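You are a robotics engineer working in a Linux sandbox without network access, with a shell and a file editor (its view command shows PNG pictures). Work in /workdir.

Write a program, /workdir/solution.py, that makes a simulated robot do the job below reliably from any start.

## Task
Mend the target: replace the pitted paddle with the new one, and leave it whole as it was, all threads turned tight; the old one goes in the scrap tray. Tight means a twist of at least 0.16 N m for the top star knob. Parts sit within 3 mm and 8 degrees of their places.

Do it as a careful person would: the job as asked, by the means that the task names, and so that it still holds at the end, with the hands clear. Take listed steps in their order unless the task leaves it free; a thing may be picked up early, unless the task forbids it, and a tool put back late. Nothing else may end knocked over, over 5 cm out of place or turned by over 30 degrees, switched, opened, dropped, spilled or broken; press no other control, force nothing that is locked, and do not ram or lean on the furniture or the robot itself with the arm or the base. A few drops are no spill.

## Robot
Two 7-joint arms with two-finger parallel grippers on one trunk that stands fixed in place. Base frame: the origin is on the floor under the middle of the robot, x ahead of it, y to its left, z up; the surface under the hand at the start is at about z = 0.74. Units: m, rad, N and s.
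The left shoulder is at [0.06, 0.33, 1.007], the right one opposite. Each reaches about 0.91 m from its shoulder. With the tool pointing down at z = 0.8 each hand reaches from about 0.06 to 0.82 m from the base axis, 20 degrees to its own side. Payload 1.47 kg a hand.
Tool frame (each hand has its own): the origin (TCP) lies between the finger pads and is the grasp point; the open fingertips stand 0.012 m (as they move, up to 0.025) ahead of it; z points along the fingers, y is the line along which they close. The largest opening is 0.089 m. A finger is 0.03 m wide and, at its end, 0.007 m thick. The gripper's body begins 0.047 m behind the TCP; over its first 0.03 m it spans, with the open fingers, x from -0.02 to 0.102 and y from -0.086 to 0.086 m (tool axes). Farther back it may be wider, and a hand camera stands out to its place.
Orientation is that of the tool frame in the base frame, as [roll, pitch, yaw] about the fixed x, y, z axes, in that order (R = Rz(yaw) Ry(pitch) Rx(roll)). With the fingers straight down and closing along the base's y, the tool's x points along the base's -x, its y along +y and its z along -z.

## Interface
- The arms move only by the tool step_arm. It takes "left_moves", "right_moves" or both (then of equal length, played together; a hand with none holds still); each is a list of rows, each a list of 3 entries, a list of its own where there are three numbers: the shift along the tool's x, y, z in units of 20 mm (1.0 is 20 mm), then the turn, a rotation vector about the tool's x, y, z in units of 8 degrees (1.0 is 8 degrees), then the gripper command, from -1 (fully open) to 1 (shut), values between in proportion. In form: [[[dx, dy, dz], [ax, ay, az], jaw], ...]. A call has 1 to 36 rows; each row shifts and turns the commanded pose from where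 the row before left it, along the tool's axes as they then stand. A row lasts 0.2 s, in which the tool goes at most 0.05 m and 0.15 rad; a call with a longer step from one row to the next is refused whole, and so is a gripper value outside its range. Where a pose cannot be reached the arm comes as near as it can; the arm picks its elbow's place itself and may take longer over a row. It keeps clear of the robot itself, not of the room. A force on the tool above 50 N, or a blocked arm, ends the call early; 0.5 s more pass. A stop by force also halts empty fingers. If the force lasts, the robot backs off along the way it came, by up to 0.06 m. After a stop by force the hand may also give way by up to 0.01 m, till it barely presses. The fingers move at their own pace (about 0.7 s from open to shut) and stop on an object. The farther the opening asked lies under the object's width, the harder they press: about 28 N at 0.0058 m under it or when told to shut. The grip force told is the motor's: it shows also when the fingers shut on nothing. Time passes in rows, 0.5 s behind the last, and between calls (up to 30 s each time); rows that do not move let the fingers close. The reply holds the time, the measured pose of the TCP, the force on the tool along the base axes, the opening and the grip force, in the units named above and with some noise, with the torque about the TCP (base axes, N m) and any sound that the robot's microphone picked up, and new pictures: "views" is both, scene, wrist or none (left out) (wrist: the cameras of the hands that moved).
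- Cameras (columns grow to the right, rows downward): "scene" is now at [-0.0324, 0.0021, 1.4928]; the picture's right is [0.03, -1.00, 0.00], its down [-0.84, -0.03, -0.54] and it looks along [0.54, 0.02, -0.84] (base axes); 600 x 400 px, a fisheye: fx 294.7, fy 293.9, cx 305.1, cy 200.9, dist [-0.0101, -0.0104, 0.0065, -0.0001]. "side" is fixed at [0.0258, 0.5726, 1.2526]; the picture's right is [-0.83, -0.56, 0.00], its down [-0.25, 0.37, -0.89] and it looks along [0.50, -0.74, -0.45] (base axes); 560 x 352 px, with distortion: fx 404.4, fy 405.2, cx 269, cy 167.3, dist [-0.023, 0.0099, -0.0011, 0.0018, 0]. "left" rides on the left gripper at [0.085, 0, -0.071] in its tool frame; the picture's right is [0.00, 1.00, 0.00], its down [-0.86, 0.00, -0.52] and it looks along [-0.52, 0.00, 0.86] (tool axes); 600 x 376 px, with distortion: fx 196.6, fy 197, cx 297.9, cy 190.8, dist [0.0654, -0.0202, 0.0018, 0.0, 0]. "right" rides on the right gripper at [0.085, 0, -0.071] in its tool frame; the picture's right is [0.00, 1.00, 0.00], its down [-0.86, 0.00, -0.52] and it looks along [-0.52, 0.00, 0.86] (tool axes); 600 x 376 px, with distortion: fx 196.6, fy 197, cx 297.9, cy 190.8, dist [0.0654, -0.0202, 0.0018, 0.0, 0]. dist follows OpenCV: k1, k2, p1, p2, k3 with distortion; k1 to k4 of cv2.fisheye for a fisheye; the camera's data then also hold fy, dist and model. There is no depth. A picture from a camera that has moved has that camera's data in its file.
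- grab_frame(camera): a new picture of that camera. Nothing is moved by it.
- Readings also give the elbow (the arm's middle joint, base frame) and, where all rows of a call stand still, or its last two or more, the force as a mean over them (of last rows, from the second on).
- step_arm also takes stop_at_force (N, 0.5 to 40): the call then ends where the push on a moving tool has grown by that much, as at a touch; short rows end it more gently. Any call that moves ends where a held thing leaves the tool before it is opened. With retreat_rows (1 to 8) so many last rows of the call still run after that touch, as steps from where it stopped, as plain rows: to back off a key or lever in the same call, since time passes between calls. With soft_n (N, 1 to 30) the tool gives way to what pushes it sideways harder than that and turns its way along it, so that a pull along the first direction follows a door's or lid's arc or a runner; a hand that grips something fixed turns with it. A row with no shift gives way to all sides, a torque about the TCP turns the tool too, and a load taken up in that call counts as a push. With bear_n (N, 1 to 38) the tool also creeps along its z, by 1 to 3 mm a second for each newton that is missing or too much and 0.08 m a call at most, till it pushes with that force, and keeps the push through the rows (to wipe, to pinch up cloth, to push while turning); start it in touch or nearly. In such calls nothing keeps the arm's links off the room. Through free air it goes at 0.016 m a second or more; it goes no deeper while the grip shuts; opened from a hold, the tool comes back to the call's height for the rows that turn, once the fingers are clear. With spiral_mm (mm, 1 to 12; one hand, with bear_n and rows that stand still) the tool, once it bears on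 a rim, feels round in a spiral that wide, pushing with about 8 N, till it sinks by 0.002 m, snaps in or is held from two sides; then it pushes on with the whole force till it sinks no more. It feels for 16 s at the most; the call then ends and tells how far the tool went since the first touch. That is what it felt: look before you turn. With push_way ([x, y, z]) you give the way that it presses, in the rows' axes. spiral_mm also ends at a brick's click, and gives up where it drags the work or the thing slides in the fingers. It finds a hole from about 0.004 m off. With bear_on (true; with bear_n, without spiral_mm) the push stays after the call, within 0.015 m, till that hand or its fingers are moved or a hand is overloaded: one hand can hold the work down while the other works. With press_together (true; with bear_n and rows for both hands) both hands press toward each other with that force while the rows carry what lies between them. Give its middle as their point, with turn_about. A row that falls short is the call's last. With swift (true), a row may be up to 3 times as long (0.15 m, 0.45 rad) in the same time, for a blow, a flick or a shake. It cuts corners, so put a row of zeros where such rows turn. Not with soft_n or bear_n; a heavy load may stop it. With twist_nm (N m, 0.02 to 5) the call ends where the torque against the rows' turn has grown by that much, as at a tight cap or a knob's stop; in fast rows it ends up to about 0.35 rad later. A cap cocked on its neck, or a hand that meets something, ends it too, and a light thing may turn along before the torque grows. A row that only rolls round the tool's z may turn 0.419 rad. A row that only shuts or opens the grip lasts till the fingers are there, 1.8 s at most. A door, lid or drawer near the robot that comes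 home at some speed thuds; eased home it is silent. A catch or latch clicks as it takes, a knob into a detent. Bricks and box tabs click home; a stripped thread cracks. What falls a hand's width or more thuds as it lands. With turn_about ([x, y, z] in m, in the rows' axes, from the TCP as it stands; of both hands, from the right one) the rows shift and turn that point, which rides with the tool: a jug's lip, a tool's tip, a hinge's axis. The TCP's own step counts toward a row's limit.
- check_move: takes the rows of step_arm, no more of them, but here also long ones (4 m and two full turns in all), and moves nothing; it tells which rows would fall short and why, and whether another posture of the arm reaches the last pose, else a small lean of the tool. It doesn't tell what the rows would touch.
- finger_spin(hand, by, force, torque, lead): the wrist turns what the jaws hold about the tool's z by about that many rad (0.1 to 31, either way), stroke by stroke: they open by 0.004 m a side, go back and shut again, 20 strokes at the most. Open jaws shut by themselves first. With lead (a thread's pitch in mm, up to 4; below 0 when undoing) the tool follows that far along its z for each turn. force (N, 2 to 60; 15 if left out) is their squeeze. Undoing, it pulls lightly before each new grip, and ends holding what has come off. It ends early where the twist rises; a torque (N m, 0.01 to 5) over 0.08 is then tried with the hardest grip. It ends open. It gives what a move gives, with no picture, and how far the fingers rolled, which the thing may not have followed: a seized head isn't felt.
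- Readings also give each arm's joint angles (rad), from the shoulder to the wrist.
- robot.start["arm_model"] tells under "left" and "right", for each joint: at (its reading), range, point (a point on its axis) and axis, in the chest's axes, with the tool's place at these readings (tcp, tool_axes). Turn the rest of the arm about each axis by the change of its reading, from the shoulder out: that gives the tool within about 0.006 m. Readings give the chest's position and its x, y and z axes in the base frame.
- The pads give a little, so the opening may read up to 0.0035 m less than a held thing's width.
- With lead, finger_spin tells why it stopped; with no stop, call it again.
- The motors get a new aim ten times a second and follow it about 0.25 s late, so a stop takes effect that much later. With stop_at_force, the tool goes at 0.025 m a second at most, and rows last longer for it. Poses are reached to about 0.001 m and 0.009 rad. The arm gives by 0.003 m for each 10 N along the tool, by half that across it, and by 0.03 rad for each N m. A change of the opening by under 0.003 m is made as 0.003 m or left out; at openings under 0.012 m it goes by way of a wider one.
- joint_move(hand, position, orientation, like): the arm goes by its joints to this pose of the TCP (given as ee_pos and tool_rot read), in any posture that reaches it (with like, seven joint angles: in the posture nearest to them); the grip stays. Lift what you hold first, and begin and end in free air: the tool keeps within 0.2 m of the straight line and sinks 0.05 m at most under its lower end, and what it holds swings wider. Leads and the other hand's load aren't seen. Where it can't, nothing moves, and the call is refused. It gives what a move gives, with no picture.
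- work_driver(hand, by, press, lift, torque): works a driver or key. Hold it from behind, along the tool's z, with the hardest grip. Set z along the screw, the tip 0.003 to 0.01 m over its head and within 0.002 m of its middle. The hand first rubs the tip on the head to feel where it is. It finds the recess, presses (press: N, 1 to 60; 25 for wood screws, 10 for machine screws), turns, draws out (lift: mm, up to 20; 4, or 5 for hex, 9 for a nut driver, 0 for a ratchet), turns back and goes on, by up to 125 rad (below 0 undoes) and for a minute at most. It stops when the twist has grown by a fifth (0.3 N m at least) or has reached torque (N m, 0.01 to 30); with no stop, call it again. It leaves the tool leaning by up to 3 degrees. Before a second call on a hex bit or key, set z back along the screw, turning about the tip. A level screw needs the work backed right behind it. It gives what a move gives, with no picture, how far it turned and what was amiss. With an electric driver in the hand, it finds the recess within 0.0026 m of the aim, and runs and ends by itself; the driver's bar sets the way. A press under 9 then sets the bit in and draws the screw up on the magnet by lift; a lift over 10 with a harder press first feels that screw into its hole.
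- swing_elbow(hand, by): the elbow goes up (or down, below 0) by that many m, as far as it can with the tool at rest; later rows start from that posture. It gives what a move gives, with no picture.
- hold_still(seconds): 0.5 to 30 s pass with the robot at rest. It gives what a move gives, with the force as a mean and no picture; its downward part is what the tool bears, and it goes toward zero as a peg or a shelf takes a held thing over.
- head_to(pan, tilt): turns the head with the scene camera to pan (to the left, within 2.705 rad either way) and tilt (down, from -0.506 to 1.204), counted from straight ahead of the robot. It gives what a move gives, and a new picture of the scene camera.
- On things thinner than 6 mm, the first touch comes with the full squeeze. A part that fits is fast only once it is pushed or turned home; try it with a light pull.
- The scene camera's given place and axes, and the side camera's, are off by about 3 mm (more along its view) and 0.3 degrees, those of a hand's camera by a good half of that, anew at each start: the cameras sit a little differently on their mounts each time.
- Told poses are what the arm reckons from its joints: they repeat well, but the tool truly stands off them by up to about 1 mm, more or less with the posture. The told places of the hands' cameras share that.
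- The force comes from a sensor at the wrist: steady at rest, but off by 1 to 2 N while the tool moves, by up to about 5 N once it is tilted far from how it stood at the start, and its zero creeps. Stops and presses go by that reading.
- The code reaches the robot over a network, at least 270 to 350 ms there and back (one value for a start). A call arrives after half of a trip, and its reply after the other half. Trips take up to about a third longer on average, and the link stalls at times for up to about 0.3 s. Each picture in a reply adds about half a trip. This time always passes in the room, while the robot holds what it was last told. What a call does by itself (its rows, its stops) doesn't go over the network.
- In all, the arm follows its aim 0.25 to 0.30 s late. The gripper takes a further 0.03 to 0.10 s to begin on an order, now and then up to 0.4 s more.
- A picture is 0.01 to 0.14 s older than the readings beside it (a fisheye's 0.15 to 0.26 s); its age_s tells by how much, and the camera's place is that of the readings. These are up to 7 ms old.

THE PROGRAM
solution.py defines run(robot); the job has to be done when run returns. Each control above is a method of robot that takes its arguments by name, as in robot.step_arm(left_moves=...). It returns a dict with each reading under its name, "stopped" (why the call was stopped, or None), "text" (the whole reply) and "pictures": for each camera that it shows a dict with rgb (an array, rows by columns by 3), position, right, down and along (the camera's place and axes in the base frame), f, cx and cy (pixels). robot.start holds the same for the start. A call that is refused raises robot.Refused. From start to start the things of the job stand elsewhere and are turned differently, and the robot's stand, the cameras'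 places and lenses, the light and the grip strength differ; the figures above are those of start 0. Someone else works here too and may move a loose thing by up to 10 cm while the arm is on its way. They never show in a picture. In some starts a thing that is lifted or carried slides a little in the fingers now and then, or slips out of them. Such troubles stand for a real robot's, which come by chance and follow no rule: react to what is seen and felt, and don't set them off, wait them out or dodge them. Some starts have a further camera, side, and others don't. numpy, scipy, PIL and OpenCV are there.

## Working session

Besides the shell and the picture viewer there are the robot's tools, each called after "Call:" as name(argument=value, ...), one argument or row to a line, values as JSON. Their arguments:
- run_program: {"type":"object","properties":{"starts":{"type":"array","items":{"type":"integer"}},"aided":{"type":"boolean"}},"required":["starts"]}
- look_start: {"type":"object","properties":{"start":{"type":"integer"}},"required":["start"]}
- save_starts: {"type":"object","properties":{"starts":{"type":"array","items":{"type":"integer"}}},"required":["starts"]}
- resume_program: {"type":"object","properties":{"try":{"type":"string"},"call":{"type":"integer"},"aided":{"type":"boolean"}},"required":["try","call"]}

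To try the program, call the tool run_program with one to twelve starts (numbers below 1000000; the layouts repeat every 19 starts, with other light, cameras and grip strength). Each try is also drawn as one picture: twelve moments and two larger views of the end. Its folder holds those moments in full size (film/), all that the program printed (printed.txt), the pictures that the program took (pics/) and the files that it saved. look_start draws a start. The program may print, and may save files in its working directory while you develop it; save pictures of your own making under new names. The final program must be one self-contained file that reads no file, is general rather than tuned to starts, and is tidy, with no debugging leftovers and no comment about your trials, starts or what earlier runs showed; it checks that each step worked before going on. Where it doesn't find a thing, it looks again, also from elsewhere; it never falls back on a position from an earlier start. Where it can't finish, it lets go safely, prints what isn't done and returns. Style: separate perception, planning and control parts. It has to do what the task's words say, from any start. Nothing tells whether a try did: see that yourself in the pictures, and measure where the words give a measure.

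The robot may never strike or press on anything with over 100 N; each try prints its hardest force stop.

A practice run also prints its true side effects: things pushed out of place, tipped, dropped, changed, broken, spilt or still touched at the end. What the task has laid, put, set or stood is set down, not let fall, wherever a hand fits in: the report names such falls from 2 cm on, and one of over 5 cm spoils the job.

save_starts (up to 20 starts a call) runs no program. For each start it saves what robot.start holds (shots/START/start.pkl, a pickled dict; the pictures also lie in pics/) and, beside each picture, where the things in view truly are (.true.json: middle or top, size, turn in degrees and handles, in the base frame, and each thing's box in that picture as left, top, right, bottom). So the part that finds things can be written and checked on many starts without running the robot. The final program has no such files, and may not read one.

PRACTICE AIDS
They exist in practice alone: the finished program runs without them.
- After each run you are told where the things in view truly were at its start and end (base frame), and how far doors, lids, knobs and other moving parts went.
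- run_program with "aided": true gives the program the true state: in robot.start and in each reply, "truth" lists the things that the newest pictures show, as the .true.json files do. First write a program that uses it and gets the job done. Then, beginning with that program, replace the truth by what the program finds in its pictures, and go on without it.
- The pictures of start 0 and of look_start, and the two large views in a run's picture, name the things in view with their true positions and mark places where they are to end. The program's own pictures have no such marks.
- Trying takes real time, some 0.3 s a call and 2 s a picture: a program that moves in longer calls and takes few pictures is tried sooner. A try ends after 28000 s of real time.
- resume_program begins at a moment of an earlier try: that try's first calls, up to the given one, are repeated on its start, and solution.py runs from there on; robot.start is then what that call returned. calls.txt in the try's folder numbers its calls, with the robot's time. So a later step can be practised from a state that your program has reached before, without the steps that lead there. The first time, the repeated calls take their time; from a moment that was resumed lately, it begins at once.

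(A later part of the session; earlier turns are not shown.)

```bash
cd /workdir && cat src/45_scene.py src/50_planning.py
```

```text
# ============================================================================
# Perception: what is believed about the scene
# ============================================================================

FURNITURE = ("stand", "block", "tray")
BELIEVED = 0.55


class Scene:
    """Where the things are, which parts are on the post, and where the table is bare."""

    def __init__(self):
        self.things, self.stack = {}, list(AS_FOUND)
        self.mount = np.eye(4)
        self.plan, self.bare = None, None

    def pose(self, name):
        return self.things[name].pose

    def besides(self, *names):
        return [body for name, body in self.things.items() if name not in names]

    def seat(self, name):
        return self.pose("stand") @ SEATS[name]

    def post(self, height):
        """The point on the post's axis at a height over the table."""
        return carry(self.pose("stand"), (0, 0, height))

    def on_axis(self, pose):
        return np.linalg.norm(pose[:2, 3] - self.post(0)[:2]) < 0.005

    def riders(self, stand):
        """The parts on the post, as they would be with the stand at that pose."""
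        if "stand" not in self.things:
            return {part: Body(KINDS[part].shape, stand @ SEATS[part]) for part in self.stack}
        moved = stand @ inv(self.pose("stand"))
        return {part: Body(KINDS[part].shape, moved @ self.pose(part)) for part in self.stack}

    def put(self, name, pose):
        """Records a thing's pose; what is on the post goes with the stand."""
        if name == "stand":
            self.things.update(self.riders(pose))
        elif name not in FURNITURE:
            if KINDS[name].reversible and tilt(pose) > 90:
                pose = pose @ turn(X, 180)
            self.stack = [part for part in self.stack if part != name]
            if self.on_axis(pose) and 0.04 < pose[2, 3] - TABLE < POST_TOP + KNOB_HALF and tilt(pose) < 15:
                self.stack.append(name)
        self.things[name] = Body(KINDS[name].shape, pose)

    def around(self, name, pose):
        """The other things, as they would stand if this one were at that pose."""
        if name != "stand":
            return self.besides(name)
        return self.besides(name, *self.stack) + list(self.riders(pose).values())

    def refine(self, name, pose, views, reach=1.0):
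        """A pose fitted to the views from a first guess, and how well it agrees with them."""
        if name in FURNITURE:
            spread = (4 * reach, 4 * reach, 0.2, 0.05, 0.05, 4 * reach)
        elif self.on_axis(pose):
            pose = level(*self.post(pose[2, 3] - TABLE), heading(pose))
            spread = (0.7, 0.7, 2 * reach, 2, 2, 5 * reach)
        else:
            spread = np.array([3, 3, 2, 3, 3, 5]) * reach
        spans = (8, 6, 4, 3, 2, 1.5, 1.5) if reach > 1 else (4, 3, 2, 1.5, 1.5)
        results = []
        for phase in (0, 20, 40) if name == "knob" else (0,):
            guess = Guess(KINDS[name].shape, pose @ turn(Z, phase), spread)
            fit(views, [guess], self.around(name, pose), spans)
            results.append((guess.pose, self.support(name, guess.pose, views)))
        return max(results, key=lambda result: result[1])

    def support(self, name, pose, views):
        """From 0 to 1, how well the views bear out a thing at a pose, by its outline and its colour."""
        kind, others = KINDS[name], self.around(name, pose)
        body = Body(kind.shape, pose)
        share = agreement(views, body, others)[0]
        if name != "knob":
            share *= ramp(colour_match(views, body, kind.mark, others), 0.1, 0.45)
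        if name in FURNITURE or self.on_axis(pose):
            return share
        buried, afloat = self.height(body.place[None]) < 0.0045, self.height(carry(pose, kind.shape.corners)) > 0.004
        return 0.0 if buried else 0.8 * share if afloat else share

    def height(self, points):
        """The least distance of some points from the table and from what stands on it."""
        solids = [self.things[name] for name in FURNITURE if name in self.things]
        return np.min([points[:, 2] - TABLE] + [solid.distance(points) for solid in solids])

    def confirm(self, name, views):
        """Whether the views show a thing near where it is believed to be; if so, its pose is brought up to date."""
        for reach in (1.0, 2.5):
            pose, share = self.refine(name, self.pose(name), views, reach)
            if share > BELIEVED + 0.05 * (reach > 1):
                self.put(name, pose)
                return True
        return False

    def has_left(self, name, view):
        """Whether a view shows clearly that a thing is no longer where it was."""
        _, length = agreement([view], self.things[name], self.besides(name))
        return length > 60 and self.refine(name, self.pose(name), [view])[1] < 0.45

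    def candidates(self, name, views, area=WORK_AREA):
        """Poses at which the views' colours suggest the thing to be."""
        kind, riders = KINDS[name], self.stack if name == "stand" else []
        marks = [Body(kind.mark, np.eye(4))]
        marks += [Body(KINDS[part].mark, SEATS[part]) for part in riders if KINDS[part].mark.tints[0] in HUES]
        known = self.besides(name, "block", "tray", *riders)
        plan = Plan(views, known, area)
        if name in FURNITURE or is_paddle(name):
            return plan.search(marks, kind.rests, kind.period, 6)
        return [pose for rest in kind.rests for pose in plan.search(marks, [rest], kind.period, 4)]

    def choose(self, name, poses, views):
        """Takes the pose that fits the views best, if it fits well."""
        pose, share = max((self.refine(name, pose, views, 2.5) for pose in poses),
                          key=lambda result: result[1], default=(None, 0.0))
        if share <= BELIEVED + 0.1:
            return False
        if name == "stand":
            pose = max((pose, pose @ turn(Z, 180)), key=lambda stand: self.riders_seen(stand, views))
        elif name in FURNITURE:
            other = pose @ turn(Z, 90 if name == "tray" else 180)
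            pose, _ = max((pose, share), self.refine(name, other, views, 2.5), key=lambda result: result[1])
        self.put(name, pose)
        return True

    def update_block(self, place, views):
        """Brings the peg block up to date, unless it is known to stand well away from a place."""
        if "block" in self.things and (self.things["block"].distance(place[None])[0] > 0.05 or self.confirm("block", views)):
            return
        self.choose("block", self.candidates("block", views), views)

    def riders_seen(self, stand, views):
        """How well the views bear out the paddles on a stand at that pose; this tells its front from its back."""
        riders = self.riders(stand)
        guesses = [Guess(body.shape, body.pose, (1, 1, 1, 1, 2, 3)) for name, body in riders.items() if is_paddle(name)]
        fit(views, guesses, spans=(3, 2))
        return sum(agreement(views, guess, [g for g in guesses if g is not guess])[0] for guess in guesses)

    def calibrate(self, views):
        """Fits the stand and its parts together with the camera's place on the hand, from views all round them."""
        stand = Guess(KINDS["stand"].shape, self.pose("stand"), (5, 5, 0.3, 0.05, 0.05, 3))
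        parts = {name: Guess(KINDS[name].shape, self.pose(name), (4, 4, 1, 1, 2, 4)) for name in self.stack}
        mount = Guess(None, self.mount, (1.5, 1.5, 2, 0.2, 0.2, 0.2))
        fit(views, [stand, *parts.values()], self.besides("stand", *parts), (8, 6, 4, 3, 2, 1.5, 1.5), mount)
        if agreement(views, stand, parts.values())[0] < 0.8:
            return False
        self.mount = mount.pose
        self.put("stand", stand.pose)
        for name, part in parts.items():
            self.put(name, part.pose)
        return True

    def grip_on(self, name, view, tool, grip):
        """A held part's pose in the tool's frame, fitted from how it lay there before; None if it isn't seen there."""
        results = []
        for pitch, sunk in ((0, 0), (0, 0.004), (10, 0), (-10, 0), (20, 0.003), (-20, 0.003)):
            start = tool @ shift(*grip[:3, 3] + sunk * Z) @ turn(Y, pitch) @ shift(*-grip[:3, 3]) @ grip
            for phase in (0, 20, 40) if name == "knob" else (0,):
                guess = Guess(KINDS[name].shape, start @ turn(Z, phase), (2, 0.6, 3, 0.5, 3, 3), tool)
                fit([view], [guess], self.besides(name), (5, 4, 3, 2, 1.5, 1.5))
                share = agreement([view], guess, self.besides(name))[0]
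                results.append((share - 0.003 * abs(pitch) - 10 * sunk, inv(tool) @ guess.pose))
            share, best = max(results, key=lambda result: result[0])
            if share > 0.75:
                break
        return best if share > 0.45 else None

    def map_table(self, views):
        self.plan = Plan(views, self.besides("block", "tray"))
        self.bare = self.plan.layers("table", [TABLE])[TABLE] > 0.45

    def mark_clutter(self, view, held):
        """Strikes from the bare table what one more view shows to be covered."""
        pixels = view.project(self.plan.at(TABLE))
        covered = view.clear_of(self.besides("block", "tray") + [held]) * (1 - view.likeness("table"))
        self.bare &= ~ndimage.binary_opening(sample(covered, pixels) > 0.7, iterations=2)


# ============================================================================
# Planning: grasps, and places to put things
# ============================================================================

SHOULDER = np.array([0.06, -0.33])
REACH = 0.70
TRAVEL = TABLE + POST_TOP + 0.073
ROOM, LOW_CARRY, FIRM_DEPTH = 0.024, 0.055, 0.01
LEAN_BACK, LEAN_AHEAD = 30, 50
OPENINGS = (0.018, 0), (0.009, 1.5)


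def pointing_down(place, yaw):
    return level(*place, yaw) @ DOWN


def bearing(place):
    """The compass direction of a place from the right shoulder."""
    return np.degrees(np.arctan2(*(np.asarray(place)[:2] - SHOULDER)[::-1]))


def tool_yaw(tool):
    return heading(tool @ turn(Z, 90)) - 90


def wrist_yaw(tool):
    """The tool's yaw, counted so that it lies within the turn that the right wrist can make at that place."""
    middle = bearing(tool[:3, 3]) - 175
    return middle + wrap(tool_yaw(tool) - middle)


def within_reach(place):
    """The nearest place that the right hand reaches with ease."""
    out = np.asarray(place[:2]) - SHOULDER
    return np.r_[SHOULDER + unit(out) * np.clip(np.linalg.norm(out), 0.22, REACH - 0.04), place[2]]


def clearance(tool, opening, obstacles, table=True):
    """The least distance of the hand from the obstacles and the table."""
    points, hand = carry(tool, hand_skin(round(opening, 3))), Body(hand_shape(round(opening, 3)), tool)
    distances = [points[:, 2].min() - TABLE] * table + [body.distance(points).min() for body in obstacles]
    peaks = [body.peak for body in obstacles if body.shape]
    return min(distances + hand.distance(np.reshape(peaks, (-1, 3))).tolist())


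def clutter_under(scene, tool, opening):
    """How much of the hand would come low over things that have no model, from 0 to 1."""
    points = carry(tool, hand_skin(round(opening, 3)))
    points = points[points[:, 2] < TABLE + 0.11]
    unknown = ~scene.bare[scene.plan.cells(points)]
    for body in scene.things.values():
        unknown &= body.distance(points * (1, 1, 0) + (0, 0, TABLE + 0.005)) > 0.015
    weights = np.where(points[:, 2] < TABLE + 0.022, 10.0, 1.0)
    return unknown @ weights / max(weights.sum(), 1.0)


class Grasp:
    """The tool's pose in a part's frame, the part's width there, the opening to come with, and the pads' overlap."""

    def __init__(self, local, girth, opening, depth, cost):
        self.local, self.girth, self.opening, self.depth, self.cost = local, girth, opening, depth, cost

    def likeness(self, other):
        """From 0 to 1, how nearly the fingers come down in the same places."""
        distance, angle = gap(self.local, other.local)
        return np.exp(-(distance + abs(self.opening - other.opening) / 2) / 0.004 - min(angle, 180 - angle) / 15)


def grasp_family(frame, half, girth, turns, offsets):
    """Grasps from the top of a frame in the part: at several turns, offsets along the pads, depths and openings."""
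    depths = ((half + 0.003, 0), (0.011, 1.5), (0.0078, 4), (0.005, 6))
    for (yaw, cost), offset, (depth, shallow), (spare, tight) in itertools.product(turns, offsets, depths, OPENINGS):
        local = frame @ turn(Z, yaw) @ shift(offset, 0, half - depth + tip_reach(girth)) @ DOWN
        yield Grasp(local, girth, girth + spare, depth, cost + 300 * abs(offset) + shallow + tight)


def righting_grasps(kind, pose):
    """Grasps of a fallen round part, with the hand leaning back so that it can raise the part by leaning ahead."""
    if tilt(pose) > 135:
        yaws, girth, offset = heading(pose) + 30 + np.arange(0, 360, 60), 0.9 * kind.girth, 0.006
    else:
        top = heading(pose @ turn(Y, -90))
        yaws, girth, offset = (top, top + 180) if kind.reversible else (top,), kind.girth, 0.002 * kind.reversible
    ground = max(TABLE, carry(pose, kind.shape.corners)[:, 2].min() - 0.0015)
    for yaw, (spare, tight) in itertools.product(yaws, OPENINGS):
        tips = level(*pose[:2, 3], ground + 0.009, yaw) @ shift(-offset) @ turn(Y, LEAN_BACK) @ turn(Z, 180) @ DOWN
        yield Grasp(inv(pose) @ tips @ shift(z=-tip_reach(girth)), girth, girth + spare, FIRM_DEPTH, tight)


def grasps_for(name, pose, on_post):
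    kind = KINDS[name]
    if not is_paddle(name) and tilt(pose) > 45:
        return righting_grasps(kind, pose)
    offsets = (0.0,) if on_post or name == "knob" else (0.0, -0.004, 0.004, -0.008, 0.008)
    if not is_paddle(name):
        return grasp_family(np.eye(4), kind.half, kind.girth, [(yaw, 0) for yaw in range(0, 360, 15)], offsets)
    if tilt(pose) < 45:
        askew = (0,) if on_post else (0, -10, 10, -20, 20)
        turns = [(side + yaw, cost + 0.08 * abs(yaw)) for side, cost in ((180, 0), (0, 2)) for yaw in askew]
        return grasp_family(np.eye(4), kind.half, kind.girth, turns, offsets)
    frame = turn(X, -90 if pose[2, 1] > 0 else 90)
    return grasp_family(frame, HUB_RADIUS, 2 * HUB_HALF, [(180, 0), (0, 1)], offsets)


def grip_frame(scene, name):
    """A part's pose as grasps take it: on the post it is upright on the axis, and a round part stands level."""
    pose = scene.pose(name)
    if name in scene.stack:
        return level(*scene.post(pose[2, 3] - TABLE), heading(pose))
    if not is_paddle(name) and tilt(pose) < 20:
        return level(*pose[:3, 3], heading(pose))
    return pose


def choose_grasp(scene, name, yaw, clutter, failed):
    """The best grasp that the hand has room for, unlike those that failed, or None; yaw is the hand's turn so far."""
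    pose, obstacles = grip_frame(scene, name), scene.besides(name)
    grasps = list(grasps_for(name, pose, name in scene.stack))
    for grasp in grasps:
        grasp.cost += abs(wrist_yaw(pose @ grasp.local) - yaw) / 400 + sum(6 * grasp.likeness(other) for other in failed)
    best, least = None, np.inf
    for grasp in sorted(grasps, key=lambda g: g.cost):
        if grasp.cost >= least:
            break
        tool = pose @ grasp.local
        room = clearance(tool, grasp.opening, obstacles)
        cost = grasp.cost + 1500 * max(0.0035 - room, 0) + 20 * clutter_under(scene, tool, grasp.opening)
        if clutter:
            cost += 1500 * max(0.002 - clearance(tool, grasp.opening, [clutter], table=False), 0)
        if room > 0.0008 and cost < least:
            best, least = grasp, cost
    return best


def footprint(scene, bodies):
    """The cells of the table that lie under the bodies."""
    covered = np.zeros(scene.bare.shape, np.uint8)
    for body in bodies:
        cells = np.column_stack(scene.plan.cells(carry(body.pose, body.shape.corners))[::-1])
        cv2.fillConvexPoly(covered, cv2.convexHull(cells.astype(np.int32)), 1)
    return covered > 0


def elbow_room(scene, name):
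    """For each cell of the table, the distance to the nearest thing other than the named one."""
    return ndimage.distance_transform_edt(scene.bare & ~footprint(scene, scene.besides(name))) * scene.plan.cell


def extent(name):
    """Points along a part that need room round them."""
    return [(x, 0, 0) for x in ((0, DISC_AT / 2, DISC_AT + 0.01) if is_paddle(name) else (0,))]


def needs_righting(name, grip):
    """Whether a round part is held otherwise than from its top."""
    return not is_paddle(name) and tilt(grip) < 150


def resting(name, grip):
    """The pose on the table that suits a held part: one that rights it, else one that keeps the hand most upright."""
    kind = KINDS[name]
    if needs_righting(name, grip):
        tool = turn(Y, -LEAN_AHEAD) @ turn(Z, 180) @ DOWN
        pose = tool @ grip
        lowest = min(carry(pose, kind.shape.corners)[:, 2].min(), carry(tool, hand_skin(kind.girth))[:, 2].min())
        return shift(*-pose[:2, 3], TABLE - lowest) @ pose
    rests = kind.rests[:2] if is_paddle(name) else kind.rests[:1]
    flips = (0, 180) if kind.reversible else (0,)
    return max((rest @ turn(X, flip) for rest in rests for flip in flips), key=lambda pose: tilt(pose @ inv(grip)))


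def choose_spot(scene, name, grip, opening, yaw):
    """A free place near the stand to set a held part down: the part's pose there, or None."""
    room, rest = elbow_room(scene, name), resting(name, grip)
    places = scene.plan.grid[::4, ::4].reshape(-1, 2)
    out = np.linalg.norm(places - SHOULDER, axis=1)
    places = places[(room[scene.plan.cells(places)] > ROOM) & (out > 0.24) & (out < REACH - 0.03)]
    options = []
    for turned in range(0, 360, 30):
        pose = turn(Z, turned) @ rest
        free = np.min([room[scene.plan.cells(places + spot[:2])] for spot in carry(pose, extent(name))], 0)
        from_post = places - scene.post(0)[:2]
        cost = (np.linalg.norm(from_post, axis=1) + 0.7 * np.maximum(from_post[:, 0], 0) - 6 * np.minimum(free, 0.05)
                + abs(wrist_yaw(shift(*scene.post(0)) @ pose @ inv(grip)) - yaw) / 3000)
        if needs_righting(name, grip):
            cost += 0.5 * np.abs(unit(places - SHOULDER) @ (pose @ inv(grip))[:2, 2] - 0.2)
        options += [(cost[i], shift(*places[i]) @ pose) for i in np.flatnonzero(free > ROOM)]
    for _, pose in sorted(options, key=lambda option: option[0]):
        tool = pose @ inv(grip)
        if (clearance(tool, opening, scene.besides(name), table=False) > 0.015
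                and clutter_under(scene, tool, opening) < 0.15):
            return pose
    return None


def short_carry(scene, name, tool, opening):
    """The shortest shift, made low over the table, that gives a gripped part room all round; or None."""
    room, points = elbow_room(scene, name), carry(scene.pose(name), extent(name))
    for step in sorted(np.mgrid[-0.2:0.2:0.01, -0.2:0.2:0.01, 0:1].reshape(3, -1).T, key=np.linalg.norm):
        if room[scene.plan.cells(points + step)].min() > ROOM + 0.01 and all(
                clearance(shift(*share * step + LOW_CARRY * Z) @ tool, opening, scene.besides(name)) > 0.005
                for share in np.linspace(0, 1, 6)):
            return shift(*step)
    return None


def spot_is_free(scene, name, pose):
    return elbow_room(scene, name)[scene.plan.cells(carry(pose, extent(name)))].min() > ROOM - 0.006


def spot_in_tray(scene, name, grip):
    """A pose in the middle of the tray, turned so that the hand need not reach far."""
    middle = scene.things["tray"].place
    pose = level(*middle[:2], TRAY_FLOOR, bearing(middle)) @ resting(name, grip)
    return shift(*-pose[:2, :3] @ KINDS[name].shape.middle) @ pose
```

```bash
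cd /workdir && cat src/60_control.py
```

```text
# ============================================================================
# Control: one arm
# ============================================================================

class Setback(Exception):
    """A step went wrong in a way that another attempt may mend."""


class Arm:
    """Moves one hand. The aim is the pose last commanded, from which the next rows start."""

    STRIDE, SWING, ROLL = 0.045, 8.2, 23.5
    UNITS = np.array([0.02] * 3 + [8.0] * 3)
    GRAIN = np.array([0.0001] * 3 + [0.01] * 3)

    def __init__(self, robot, side):
        self.robot, self.side = robot, side
        self.read(robot.start)
        self.aim, self.opening = self.pose, OPEN
        self.lens = inv(self.pose) @ camera_pose(robot.start["pictures"][side])

    def read(self, reply):
        self.pose = shift(*reply[self.side + "_ee_pos"])
        self.pose[:3, :3] = Rotation.from_euler("xyz", reply[self.side + "_tool_rot"]).as_matrix()
        self.width = reply[self.side + "_grip_width"]
        self.force = np.array(reply[self.side + "_contact_force"])
        self.torque = reply[self.side + "_ft_torque"][2]
        self.wrist = np.degrees(reply[self.side + "_joint angles"][6])
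        self.stopped = reply.get("stopped") or ""

    @property
    def place(self):
        return self.pose[:3, 3]

    @property
    def body(self):
        return Body(hand_shape(round(self.width, 3)), self.pose)

    @property
    def yaw(self):
        """The right tool's yaw, counted through the turn that its wrist has made."""
        rough = bearing(self.place) - 175 - self.wrist
        return rough + wrap(tool_yaw(self.aim) - rough)

    def follow(self, poses, openings=None, **options):
        """Goes through the poses, one row each; tells whether the arm stopped short.

        The robot takes a row to the nearest grain, so what is left over is carried into the next row."""
        openings = openings or [self.opening] * len(poses)
        for first in range(0, len(poses), 36):
            start, end, rows = self.aim, self.aim, []
            for pose, opening in zip(poses[first:first + 36], openings[first:]):
                step = np.round(untwist(inv(end) @ pose) / self.GRAIN) * self.GRAIN
                end = end @ twist(step)
                rows.append((step / self.UNITS).reshape(2, 3).tolist() + [float(np.clip(1 - 2 * opening / OPEN, -1, 1))])
            self.read(self.robot.step_arm(**{self.side + "_moves": rows}, **options))
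            self.aim, self.opening = end, opening
            if "row's line" in self.stopped:
                way = self.aim[:3, 3] - start[:3, 3]
                self.aim = blend(start, self.aim, (self.place - start[:3, 3]) @ way / max(way @ way, 1e-12))
            elif self.stopped or "spiral_mm" in options:
                self.aim = self.pose
            elif "bear_n" in options:
                self.aim = shift(z=self.place[2] - self.aim[2, 3] - 0.0003 * options["bear_n"]) @ self.aim
            if "left the tool" in self.stopped:
                raise Setback("the part slipped out of the fingers")
            if self.stopped:
                return True
        return False

    def line(self, start, end, stride=STRIDE):
        distance, angle = gap(start, end)
        count = max(int(np.ceil(max(distance / stride, angle / self.SWING))), 1)
        return [blend(start, end, (i + 1) / count) for i in range(count)]

    def run(self, poses, openings=None):
        """Goes through the poses in free air, and makes up for a small miss."""
        stopped = self.follow(poses, openings)
        if not stopped and 0.0035 < gap(self.pose, poses[-1])[0] < 0.015:
            self.aim = self.pose
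            stopped = self.follow(self.line(self.aim, poses[-1]))
        if stopped or gap(self.pose, poses[-1])[0] > 0.006 or gap(self.pose, poses[-1])[1] > 3:
            self.aim = self.pose
            raise Setback(f"the {self.side} arm did not get where it was sent")

    def move(self, target, stride=STRIDE):
        self.run(self.line(self.aim, target, stride))

    def travel(self, target, opening=None):
        """Rises above everything, then crosses to the target, turning the way that the wrist allows."""
        start = shift(z=max(TRAVEL - self.aim[2, 3], 0)) @ self.aim
        poses = self.line(self.aim, start) + [start] if gap(start, self.aim)[0] > 0.003 else []
        rising = len(poses)
        first, last = self.yaw, wrist_yaw(target)
        leans = spun(start, -first), spun(target, -last)
        distance, angle = gap(*leans)
        count = max(int(np.ceil(max(distance / self.STRIDE, (angle + abs(last - first)) / self.SWING))), 1)
        for share in np.arange(1, count + 1) / count:
            poses.append(spun(blend(*leans, share), first + share * (last - first)))
        self.run(poses, [self.opening] * rising + [self.opening if opening is None else opening] * count)

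    def feel(self, target, force, stride=0.005):
        """Goes slowly toward the target; tells whether it met something on the way."""
        return self.follow(self.line(self.aim, target, stride), stop_at_force=force)

    def trimmed(self, target):
        """A target moved sideways by as much as the hand now falls short of its aim."""
        return shift(*self.aim[:2, 3] - self.place[:2]) @ target

    def grip(self, opening):
        self.follow([self.aim], [opening])

    def holds(self, girth):
        return girth - 0.005 < self.width < girth + 0.004

    @property
    def pinches(self):
        """Whether the shut fingers have a paddle's disc between them."""
        return PLATE_HALF < self.width < 4 * PLATE_HALF

    def seek_hole(self, force, millimetres):
        """Bears down, feels round for the way on, and pushes as far as it goes."""
        self.follow([self.aim] * 5, bear_n=force, spiral_mm=millimetres, push_way=(self.aim[:3, :3].T @ -Z).tolist())

    @staticmethod
    def arc(start, degrees, step, lead=0.0):
        """Poses that turn on the spot about the vertical, sinking by lead in each clockwise turn."""
        angles = np.linspace(0, degrees, max(int(np.ceil(abs(degrees) / step)), 1) + 1)[1:]
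        return [shift(z=lead * angle / 360) @ spun(start, angle) for angle in angles]

    def reposture(self, target, like):
        """Goes by the joints, in the posture nearest to the given one."""
        orientation = Rotation.from_matrix(target[:3, :3]).as_euler("xyz")
        self.read(self.robot.joint_move(hand=self.side, position=target[:3, 3].tolist(),
                                        orientation=orientation.tolist(), like=like))
        self.aim = target if gap(self.pose, target)[0] < 0.003 else self.pose

    def picture(self):
        """A picture from the hand's camera, whose place also tells where the hand has come to rest."""
        picture = self.robot.grab_frame(camera=self.side)["pictures"][self.side]
        self.pose = camera_pose(picture) @ inv(self.lens)
        return picture
```

```bash
cd /workdir && cat src/70_job.py
```

```text
# ============================================================================
# The job
# ============================================================================

SURVEY_HEIGHT = 1.10
SURVEY_POSES = (0.32, -0.36, -15), (0.33, 0.0, 0), (0.54, -0.06, 180), (0.55, -0.42, 180)
RIGHT_REST = pointing_down((0.32, -0.36, SURVEY_HEIGHT), -15)
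RIGHT_POSTURE = [1.1, -0.6, -0.4, 2.0, -0.3, 1.7, -2.4]
LEFT_POSTURE = [0.8, -0.3, -0.2, 1.8, 0.0, 1.6, -2.5]
LEFT_REST = pointing_down((0.38, 0.48, 1.12), 0)
MEETING = level(0.45, -0.03, 1.02, 90)
DISC_UPRIGHT = MEETING @ shift(DISC_AT + 0.017) @ turn(Y, -90)
DISC_FLAT = DISC_UPRIGHT @ turn(Z, 90)
STROKE, BRISK, GENTLE, TIGHT = 280.0, 12.0, 6.0, 0.255
GIVE = 0.00012
ATTEMPTS = 8


class Job:
    def __init__(self, robot):
        self.robot = robot
        self.right, self.left = Arm(robot, "right"), Arm(robot, "left")
        self.scene = Scene()
        self.held, self.grip, self.grasp, self.passed = None, None, None, None
        self.mislaid, self.doubted, self.failed_grasps = set(), set(), []
        self.knob_tight, self.leeway = True, np.zeros(3)

    def steps(self):
        return [("find the target and the new paddle", self.prepare),
                ("unscrew the knob", lambda: self.take_off("knob")),
                ("take off the yellow paddle", lambda: self.take_off("yellow paddle")),
                ("take off the sleeve", lambda: self.take_off("upper sleeve")),
                ("put the pitted paddle in the scrap tray", lambda: self.scrap("pitted paddle")),
                ("put on the new paddle", lambda: self.put_on("new paddle")),
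                ("put back the sleeve", lambda: self.put_on("upper sleeve")),
                ("put back the yellow paddle", lambda: self.put_on("yellow paddle")),
                ("screw the knob on tight", self.screw_on),
                ("check the target", self.inspect)]

    def do(self):
        """Works through the steps; returns those that are not done."""
        steps = self.steps()
        while steps and self.attempt(*steps[0]):
            steps.pop(0)
        self.mislaid.clear()
        self.attempt("let go and draw back", self.withdraw)
        return [title for title, _ in steps]

    def attempt(self, title, step):
        for _ in range(ATTEMPTS):
            try:
                self.recover()
                for name in KINDS:
                    if name in self.mislaid:
                        self.locate(name)
                step()
                return True
            except (Setback, self.robot.Refused) as trouble:
                print(f"Trying to {title}: {trouble}")
        return False

    def recover(self):
        """Gives up a part that has left the hand or is caught, and brings the hand up with care."""
        right = self.right
        if self.passed:
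            self.empty_left()
        self.send_left_home()
        if self.held:
            self.scene.put(self.held, right.pose @ self.grip)
            if not right.holds(self.grasp.girth) or self.held == "knob" and "knob" in self.scene.stack:
                self.abandon()
        if right.place[2] < TRAVEL - 0.01:
            if self.grasp and not self.held:
                right.grip(self.grasp.opening)
            for force in (6, 9):
                if not right.feel(shift(z=TRAVEL - right.aim[2, 3]) @ right.aim, force):
                    return
            if self.held:
                self.abandon()
            raise Setback("the hand is caught")

    def abandon(self):
        self.mislaid.add(self.held)
        self.let_go()

    def withdraw(self):
        if self.held:
            self.park()
        self.right.travel(RIGHT_REST)

    # ---- Looking ----

    def view(self):
        view = View(self.right.picture(), self.scene.mount, self.right.body)
        if self.held:
            self.scene.put(self.held, self.right.pose @ self.grip)
        return view

    def view_from(self, place, yaw):
        self.right.travel(pointing_down(within_reach(place), yaw))
        return self.view()

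    def survey(self, ahead=0.0):
        """Views of the whole table, from its near side and from its far side."""
        return [self.view_from((x + ahead, y, SURVEY_HEIGHT), yaw) for x, y, yaw in SURVEY_POSES]

    def circle_stand(self):
        place = (*self.scene.post(0)[:2], TRAVEL)
        yaws = [bearing(place) - turned for turned in (25, 125, 225)]
        return [self.view_from(place, yaw) for yaw in sorted(yaws, key=lambda yaw: abs(yaw - self.right.yaw))]

    def look_near(self, name, middle, turned, also=()):
        """Searches round a place with two views from either side of it."""
        yaw = bearing(middle) - 20 - turned
        views = [self.view_from(carry(level(*middle[:2], TRAVEL, yaw), (0, side, 0)), yaw) for side in (-0.07, 0.07)]
        area = [(value - 0.2, value + 0.2) for value in middle[:2]]
        return self.scene.choose(name, [*also, *self.scene.candidates(name, views, area)], views)

    def locate(self, name):
        """Finds a thing anew: on the post or round its last place, and then all over the table."""
        scene = self.scene
        on_post = []
        if name in SEATS and name in scene.things:
            on_post = [level(*scene.seat(name)[:2, 3], height, heading(scene.pose(name)))
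                       for height in (scene.seat(name)[2, 3], scene.post(POST_TOP + 0.01)[2])]
        if not any(self.look_near(name, middle, turned, on_post)
                   for turned, ahead in ((0, 0.0), (120, 0.06)) for middle in self.likely_places(name, ahead)):
            raise Setback(f"the {name} is not to be found")
        self.mislaid.discard(name)
        self.doubted.add(name)

    def likely_places(self, name, ahead):
        """Where to look for a thing: at its last place and all over the table; a doubted place comes last."""
        last = [self.scene.things[name].middle] if name in self.scene.things else []
        if name not in self.doubted:
            yield from last
        for pose in self.scene.candidates(name, self.survey(ahead))[:3]:
            yield carry(pose, KINDS[name].shape.middle)
        if name in self.doubted:
            yield from last

    def watch(self):
        """A view in which the stand must still be in its place."""
        view = self.view()
        if self.scene.has_left("stand", view):
            self.mislaid.add("stand")
            raise Setback("the stand is not where it was")
        return view

    def confirm(self, name, views):
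        if not self.scene.confirm(name, views):
            self.mislaid.add(name)
            raise Setback(f"the {name} is not where it was")

    def check_grip(self, view):
        """Measures how the held part lies in the fingers."""
        if not self.right.holds(self.grasp.girth):
            raise Setback(f"the {self.held} is not in the fingers")
        grip = self.scene.grip_on(self.held, view, self.right.pose, self.grip)
        if grip is not None:
            self.grip = grip

    def prepare(self):
        scene = self.scene
        self.left.reposture(LEFT_REST, LEFT_POSTURE)
        self.right.reposture(RIGHT_REST, RIGHT_POSTURE)
        for ahead in (0.0, 0.06, 0.12):
            views = self.survey(ahead)
            if scene.choose("stand", scene.candidates("stand", views), views) and scene.calibrate(self.circle_stand()):
                break
        else:
            raise Setback("the target is not to be found")
        for view in views:
            view.pose = view.told @ scene.mount
        for name in ("tray", "new paddle", "block"):
            scene.choose(name, scene.candidates(name, views), views)
        scene.map_table(views)
        for name in ("tray", "new paddle"):
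            if name not in scene.things:
                self.locate(name)

    # ---- Handling parts ----

    def planned_grasp(self, name, clutter=None):
        self.grasp = choose_grasp(self.scene, name, self.right.yaw, clutter, self.failed_grasps)
        if self.grasp is None:
            self.mislaid.add(name)
            raise Setback(f"there is no room to grip the {name}")
        return grip_frame(self.scene, name) @ self.grasp.local

    def go_above(self, tool, opening=None):
        target = shift(z=max(TRAVEL - tool[2, 3], 0)) @ tool
        if opening not in (None, self.right.opening) or not np.allclose(target, self.right.aim, atol=1e-4):
            self.right.travel(target, opening)

    def close_on(self, name):
        """Looks at a part from above and from close by, and shuts the fingers on it."""
        scene = self.scene
        tool = self.planned_grasp(name)
        self.go_above(pointing_down(tool[:3, 3], tool_yaw(tool)), self.grasp.opening)
        views, clutter = [self.watch()], None
        if name in scene.stack:
            self.confirm("stand", views)
        self.confirm(name, views)
        if name not in scene.stack:
            self.hover(self.planned_grasp(name), 0.06)
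            views.append(self.view())
            scene.update_block(scene.things[name].place, views)
            self.confirm(name, views)
            clutter = Clutter(views, scene.besides(), scene.things[name].place)
        tool = self.planned_grasp(name, clutter)
        self.failed_grasps.append(self.grasp)
        self.hover(tool, 0.03 if name in scene.stack else 0.04)
        if not self.reach_for(tool):
            self.mislaid.add(name)
            raise Setback(f"the fingers did not get hold of the {name}")
        self.held, self.grip, self.failed_grasps = name, inv(self.grasp.local), []
        self.doubted.discard(name)

    def reach_for(self, tool):
        """Feels the last of the way to a grasp and shuts the fingers; tells whether they have the part."""
        right = self.right
        if right.feel(right.trimmed(tool), 4) and np.linalg.norm(right.place - tool[:3, 3]) > 0.002:
            return False
        right.grip(0.0)
        return right.holds(self.grasp.girth)

    def hover(self, tool, distance):
        """Brings the open hand to a distance short of a grasp."""
        right, target = self.right, tool @ shift(z=-distance)
        if abs(wrist_yaw(target) - right.yaw) > 25 or np.linalg.norm((target - right.aim)[:2, 3]) > 0.03:
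            self.go_above(target, self.grasp.opening)
        if abs(right.opening - self.grasp.opening) > 0.002:
            right.grip(self.grasp.opening)
        right.move(target, 0.03)

    def lift(self):
        """Draws the held part straight up, slowly till it is clear of what was round it."""
        right, name = self.right, self.held
        on_post = name in self.scene.stack
        rise = self.scene.post(POST_TOP + 0.004 + KINDS[name].half)[2] - (right.aim @ self.grip)[2, 3] if on_post else 0.02
        clear = shift(z=max(rise, 0.004)) @ right.aim
        for force in (5, 9):
            if not right.feel(clear, force):
                break
        else:
            self.abandon()
            raise Setback(f"the {name} is caught")
        self.go_above(right.aim)
        self.scene.put(name, right.pose @ self.grip)
        if not right.holds(self.grasp.girth):
            raise Setback(f"the {name} did not come along")

    def grip_deeper(self):
        """Takes a part that the fingertips only just hold to a place close by with more room, and grips it anew."""
        right, name = self.right, self.held
        step = short_carry(self.scene, name, right.aim, self.grasp.opening)
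        if step is not None and not right.feel(shift(z=LOW_CARRY) @ right.aim, 5):
            self.lower(level(*(step @ right.aim @ self.grip)[:2, 3], 0, heading(right.aim @ self.grip)) @ resting(name, self.grip))
            self.close_on(name)

    def pick(self, name):
        if self.held != name:
            self.close_on(name)
            if self.grasp.depth < FIRM_DEPTH and name not in self.scene.stack:
                self.grip_deeper()
            if name == "knob" and name in self.scene.stack:
                self.unscrew()
            self.lift()

    def let_go(self):
        name, self.held = self.held, None
        self.scene.put(name, self.right.pose @ self.grip)
        self.right.grip(self.grasp.opening)

    def leave(self, name, pose):
        """Opens the hand, draws it out along the fingers, and makes sure that the part has stayed at that pose."""
        right = self.right
        self.let_go()
        self.scene.put(name, pose)
        right.move(right.aim @ shift(z=-0.05), 0.02)
        if name in self.scene.stack:
            self.go_above(right.aim)
        self.confirm(name, [self.view()])
        self.go_above(right.aim)

    def set_down(self, pose):
        self.go_above(pose @ inv(self.grip))
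        self.lower(pose)

    def lower(self, pose):
        right, name, tool = self.right, self.held, pose @ inv(self.grip)
        right.move(shift(z=LOW_CARRY) @ tool, 0.035)
        if not right.feel(shift(z=0.008) @ tool, 3):
            right.feel(shift(z=-0.012) @ tool, 2, 0.002)
        if not right.stopped or right.place[2] > tool[2, 3] + 0.007:
            self.scene.bare[self.scene.plan.cells(carry(pose, extent(name)))] = False
            raise Setback(f"the {name} did not come down on a clear surface")
        self.leave(name, pose)

    def park(self):
        scene, name = self.scene, self.held
        for _ in range(4):
            pose = choose_spot(scene, name, self.grip, self.grasp.opening, self.right.yaw)
            if pose is None:
                break
            self.go_above(pose @ inv(self.grip))
            view = self.watch()
            self.check_grip(view)
            scene.mark_clutter(view, scene.things[name])
            if spot_is_free(scene, name, pose):
                return self.set_down(pose)
        scene.map_table(self.survey())
        raise Setback(f"there is no free place for the {name}")

    def take_off(self, name):
        if name in self.scene.stack or self.held == name:
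            self.pick(name)
            self.park()

    def in_tray(self, name):
        corners = carry(inv(self.scene.pose("tray")) @ self.scene.pose(name), KINDS[name].shape.corners)
        return np.all(np.abs(corners[:, :2]) < TRAY_HALF) and corners[:, 2].min() < TRAY_FLOOR + 0.008

    def scrap(self, name):
        scene = self.scene
        if self.held == name or not self.in_tray(name):
            self.pick(name)
            self.go_above(spot_in_tray(scene, name, self.grip) @ inv(self.grip))
            view = self.watch()
            self.check_grip(view)
            self.confirm("tray", [view])
            self.set_down(spot_in_tray(scene, name, self.grip))
            self.confirm("tray", [self.view()])
        if not self.in_tray(name):
            raise Setback(f"the {name} does not lie in the tray")

    def pass_to_left(self):
        """Gives a paddle that was picked up flat to the left hand, which takes its disc and rolls it upright."""
        right, left, name = self.right, self.left, self.held
        flat = max((MEETING @ turn(X, roll) for roll in (-90, 90)), key=lambda pose: tilt(pose @ inv(self.grip)))
        right.travel(flat @ inv(self.grip))
        self.check_grip(self.view())
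        right.move(flat @ inv(self.grip))
        left.opening = 0.03
        left.move(DISC_FLAT @ shift(z=-0.07))
        if left.feel(DISC_FLAT, 4):
            raise Setback(f"the left hand met something on its way to the {name}")
        left.grip(0.0)
        if not left.pinches:
            raise Setback(f"the left hand missed the {name}")
        self.let_go()
        self.passed = name
        right.move(right.aim @ shift(z=-0.065))
        left.move(DISC_UPRIGHT)
        self.scene.put(name, MEETING)

    def take_from_left(self):
        right, left, scene, name = self.right, self.left, self.scene, self.passed
        self.grasp = min(grasps_for(name, MEETING, True), key=lambda grasp: grasp.cost)
        for _ in range(3):
            right.travel(scene.pose(name) @ self.grasp.local @ shift(z=-0.06), self.grasp.opening)
            view = self.view()
            view.hands.append(left.body)
            if not scene.confirm(name, [view]):
                continue
            if self.reach_for(scene.pose(name) @ self.grasp.local):
                self.held, self.grip, self.passed = name, inv(self.grasp.local), None
                return self.send_left_home()
            right.grip(self.grasp.opening)
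        raise Setback(f"the {name} cannot be taken from the left hand")

    def empty_left(self):
        """The left hand lowers what it holds onto a free place, and lets go."""
        left, name = self.left, self.passed
        self.right.move(shift(z=SURVEY_HEIGHT - self.right.aim[2, 3]) @ self.right.aim)
        self.right.travel(RIGHT_REST)
        spot = choose_spot(self.scene, name, inv(self.grasp.local), 0.03, 0)
        if left.pinches and spot is not None:
            above = pointing_down((*carry(spot, (DISC_AT / 2, 0, 0))[:2], MEETING[2, 3]), heading(spot) % 180 - 90)
            left.move(above)
            left.feel(shift(z=TABLE + DISC_AT - above[2, 3]) @ above, 3)
            left.grip(0.03)
            left.move(above, 0.015)
            self.scene.put(name, spot)
        self.passed = None
        self.mislaid.add(name)

    def send_left_home(self):
        left = self.left
        if left.opening < OPEN and gap(left.aim, LEFT_REST)[0] > 0.01:
            left.grip(0.03)
            left.move(left.aim @ shift(z=-0.08))
            left.reposture(LEFT_REST, LEFT_POSTURE)

    # ---- Work at the post ----

    def bring_over_post(self, name):
        """Fetches a part and holds it over the post, upright; returns the pose in which it will sit."""
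        scene = self.scene
        self.pick(name)
        if needs_righting(name, self.grip):
            self.park()
            self.mislaid.add(name)
            raise Setback(f"the {name} had fallen over and has to be picked up anew")
        if is_paddle(name) and abs(self.grip[2, 2]) < 0.5:
            self.pass_to_left()
            self.take_from_left()
        for looked in (False, True):
            seat = scene.seat(name)
            if not is_paddle(name):
                seat = spun(seat, bearing(seat[:3, 3]) - 15 - tool_yaw(seat @ inv(self.grip)))
            if not looked:
                self.go_above(seat @ inv(self.grip))
                view = self.watch()
                self.check_grip(view)
                self.confirm("stand", [view])
        return seat

    def slide_on(self, seat, slack):
        """Lowers the held part onto the post as far as its seat, or as far as the post lets the palm come."""
        right, top = self.right, self.scene.post(POST_TOP)[2]
        seated = seat @ inv(self.grip)
        entry = top + KINDS[self.held].half - seat[2, 3]
        short = top - PALM + 0.003 + 0.021 * np.sin(np.radians(tilt(seated))) - seated[2, 3]
        right.move(shift(z=entry + 0.014) @ seated, 0.015)
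        right.feel(right.trimmed(shift(z=entry + 0.004) @ seated), 3)
        for force in (4, 7, 10, None):
            right.feel(shift(z=seated[2, 3] + max(short, -0.005) - right.aim[2, 3]) @ right.aim, 3)
            if right.place[2] < seated[2, 3] + max(short, 0) + slack:
                return
            if force:
                right.seek_hole(force, 4 if right.place[2] > seated[2, 3] + entry - 0.005 else 1.5)
        raise Setback(f"the {self.held} does not go down the post")

    def put_on(self, name):
        if self.held == name or name not in self.scene.stack:
            seat = self.bring_over_post(name)
            self.slide_on(seat, 0.003)
            self.watch()
            self.leave(name, seat)
        if name not in self.scene.stack:
            raise Setback(f"the {name} is not on the post")
        if is_paddle(name):
            self.true_up(name)

    def askew(self, name):
        return abs(wrap(heading(self.scene.pose(name)) - heading(self.scene.seat(name))))

    def true_up(self, name):
        """Swings a paddle on the post back into line, by closing the fingers on its disc where it belongs."""
        right, scene = self.right, self.scene
        if self.askew(name) < 3:
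            return
        swing = np.clip(wrap(heading(scene.seat(name)) - heading(scene.pose(name))), -20, 20)
        line = level(*scene.seat(name)[:3, 3], heading(scene.pose(name)) + swing)
        tool = line @ shift(DISC_AT, 0, tip_reach(0.0)) @ turn(Z, 180) @ DOWN
        self.go_above(tool, 0.07)
        if not right.feel(tool, 3):
            right.grip(0.013)
            right.grip(0.005)
            right.grip(0.02)
            scene.put(name, line)
        self.go_above(line @ turn(Z, 180) @ shift(z=0.03) @ DOWN)
        self.confirm(name, [self.view()])
        if self.askew(name) >= 3:
            raise Setback(f"the {name} is not in line yet")

    def regrip_knob(self, yaw):
        """Lets go of the knob, turns the hand to a yaw, and grips again on the post's axis."""
        right, axis = self.right, self.ease_axis()
        start = pointing_down((*axis[:2], right.aim[2, 3]), right.yaw)
        poses = [right.aim] + right.line(right.aim, start) + right.arc(start, yaw - right.yaw, right.ROLL)
        poses += poses[-1:] * 2
        right.run(poses, [self.grasp.girth + 0.012] * (len(poses) - 1) + [0.0])
        if not right.holds(self.grasp.girth):
            raise Setback("the knob is not between the fingers")
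        self.ease_axis()

    def ease_axis(self):
        """The axis about which to turn the knob; it gives way to the sideways push that the hand feels."""
        self.leeway = np.clip(self.leeway + GIVE * self.right.force * (1, 1, 0), -0.003, 0.003)
        return self.scene.post(0) + self.leeway

    def comes_off(self):
        """Tries the gripped knob with a light pull."""
        right, before, height = self.right, self.right.aim, self.right.place[2]
        for _ in range(1 + (right.force[2] > 1.5)):
            right.feel(shift(z=0.007) @ before, 3, 0.0015)
            if right.place[2] > height + 0.003:
                return True
        right.move(before)
        return False

    def unscrew(self):
        """Turns the knob stroke by stroke, till a light pull lifts it."""
        right = self.right
        last, turned = bearing(right.place) - 15, 0.0
        self.knob_tight = False
        while turned < 2 * THREAD_TURNS * 360:
            stroke = max(last - right.yaw, 0)
            seized = right.follow(right.arc(right.aim, stroke, BRISK, THREAD_PITCH),
                                  twist_nm=0.2 if turned > 90 else 0.5)
            turned += stroke
            if self.comes_off():
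                return
            if seized:
                break
            self.regrip_knob(last - STROKE)
        raise Setback("the knob does not come off")

    def screw_on(self):
        right, scene, name = self.right, self.scene, "knob"
        seat = self.bring_over_post(name)
        start = shift(z=scene.post(POST_TOP - THREAD_LEAD_IN + KNOB_HALF)[2] - seat[2, 3]) @ seat
        self.slide_on(start, 0.002)
        turned, hitches, full = 0.0, 0, THREAD_TURNS * 360
        while turned < 1.5 * full and hitches < 3 and not self.knob_tight:
            yaw, step = right.yaw, BRISK if 0 < turned < full - 180 - STROKE else GENTLE
            stopped = right.follow(right.arc(right.aim, -STROKE, step)[:36], bear_n=3, twist_nm=0.1)
            turned, hitches = turned + yaw - right.yaw, hitches + stopped
            self.regrip_knob(bearing(right.place) - 15)
            self.knob_tight = stopped and turned > 0.75 * full and self.tighten()
        if not self.knob_tight:
            raise Setback("the knob does not run down its thread")
        self.let_go()
        scene.put(name, scene.seat(name))
        self.go_above(right.aim)

    def tighten(self):
        """Turns the gripped knob on in small steps, till the twist is well over what counts as tight."""
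        right = self.right
        right.follow([right.aim] * 8, [self.grasp.girth + 0.012] * 8)
        unloaded = right.torque
        right.grip(0.0)
        for step in range(20):
            right.follow(right.arc(right.aim, -2.0, 2.0) * 4)
            if right.torque - unloaded > TIGHT:
                return True
            if step > 5 and right.torque - unloaded < 0.05:
                break
        return False

    def inspect(self):
        scene = self.scene
        if not scene.calibrate(self.circle_stand()):
            self.mislaid.add("stand")
            raise Setback("the stand is not where it was")
        for name in ("new paddle", "yellow paddle"):
            self.true_up(name)
        for name in AS_MENDED:
            if (name not in scene.stack or abs(scene.pose(name)[2, 3] - scene.seat(name)[2, 3]) > 0.003
                    or is_paddle(name) and self.askew(name) > 8):
                raise Setback(f"the {name} is not in its place")


def run(robot):
    undone = Job(robot).do()
    if undone:
        print("Not done: " + "; ".join(undone))
```

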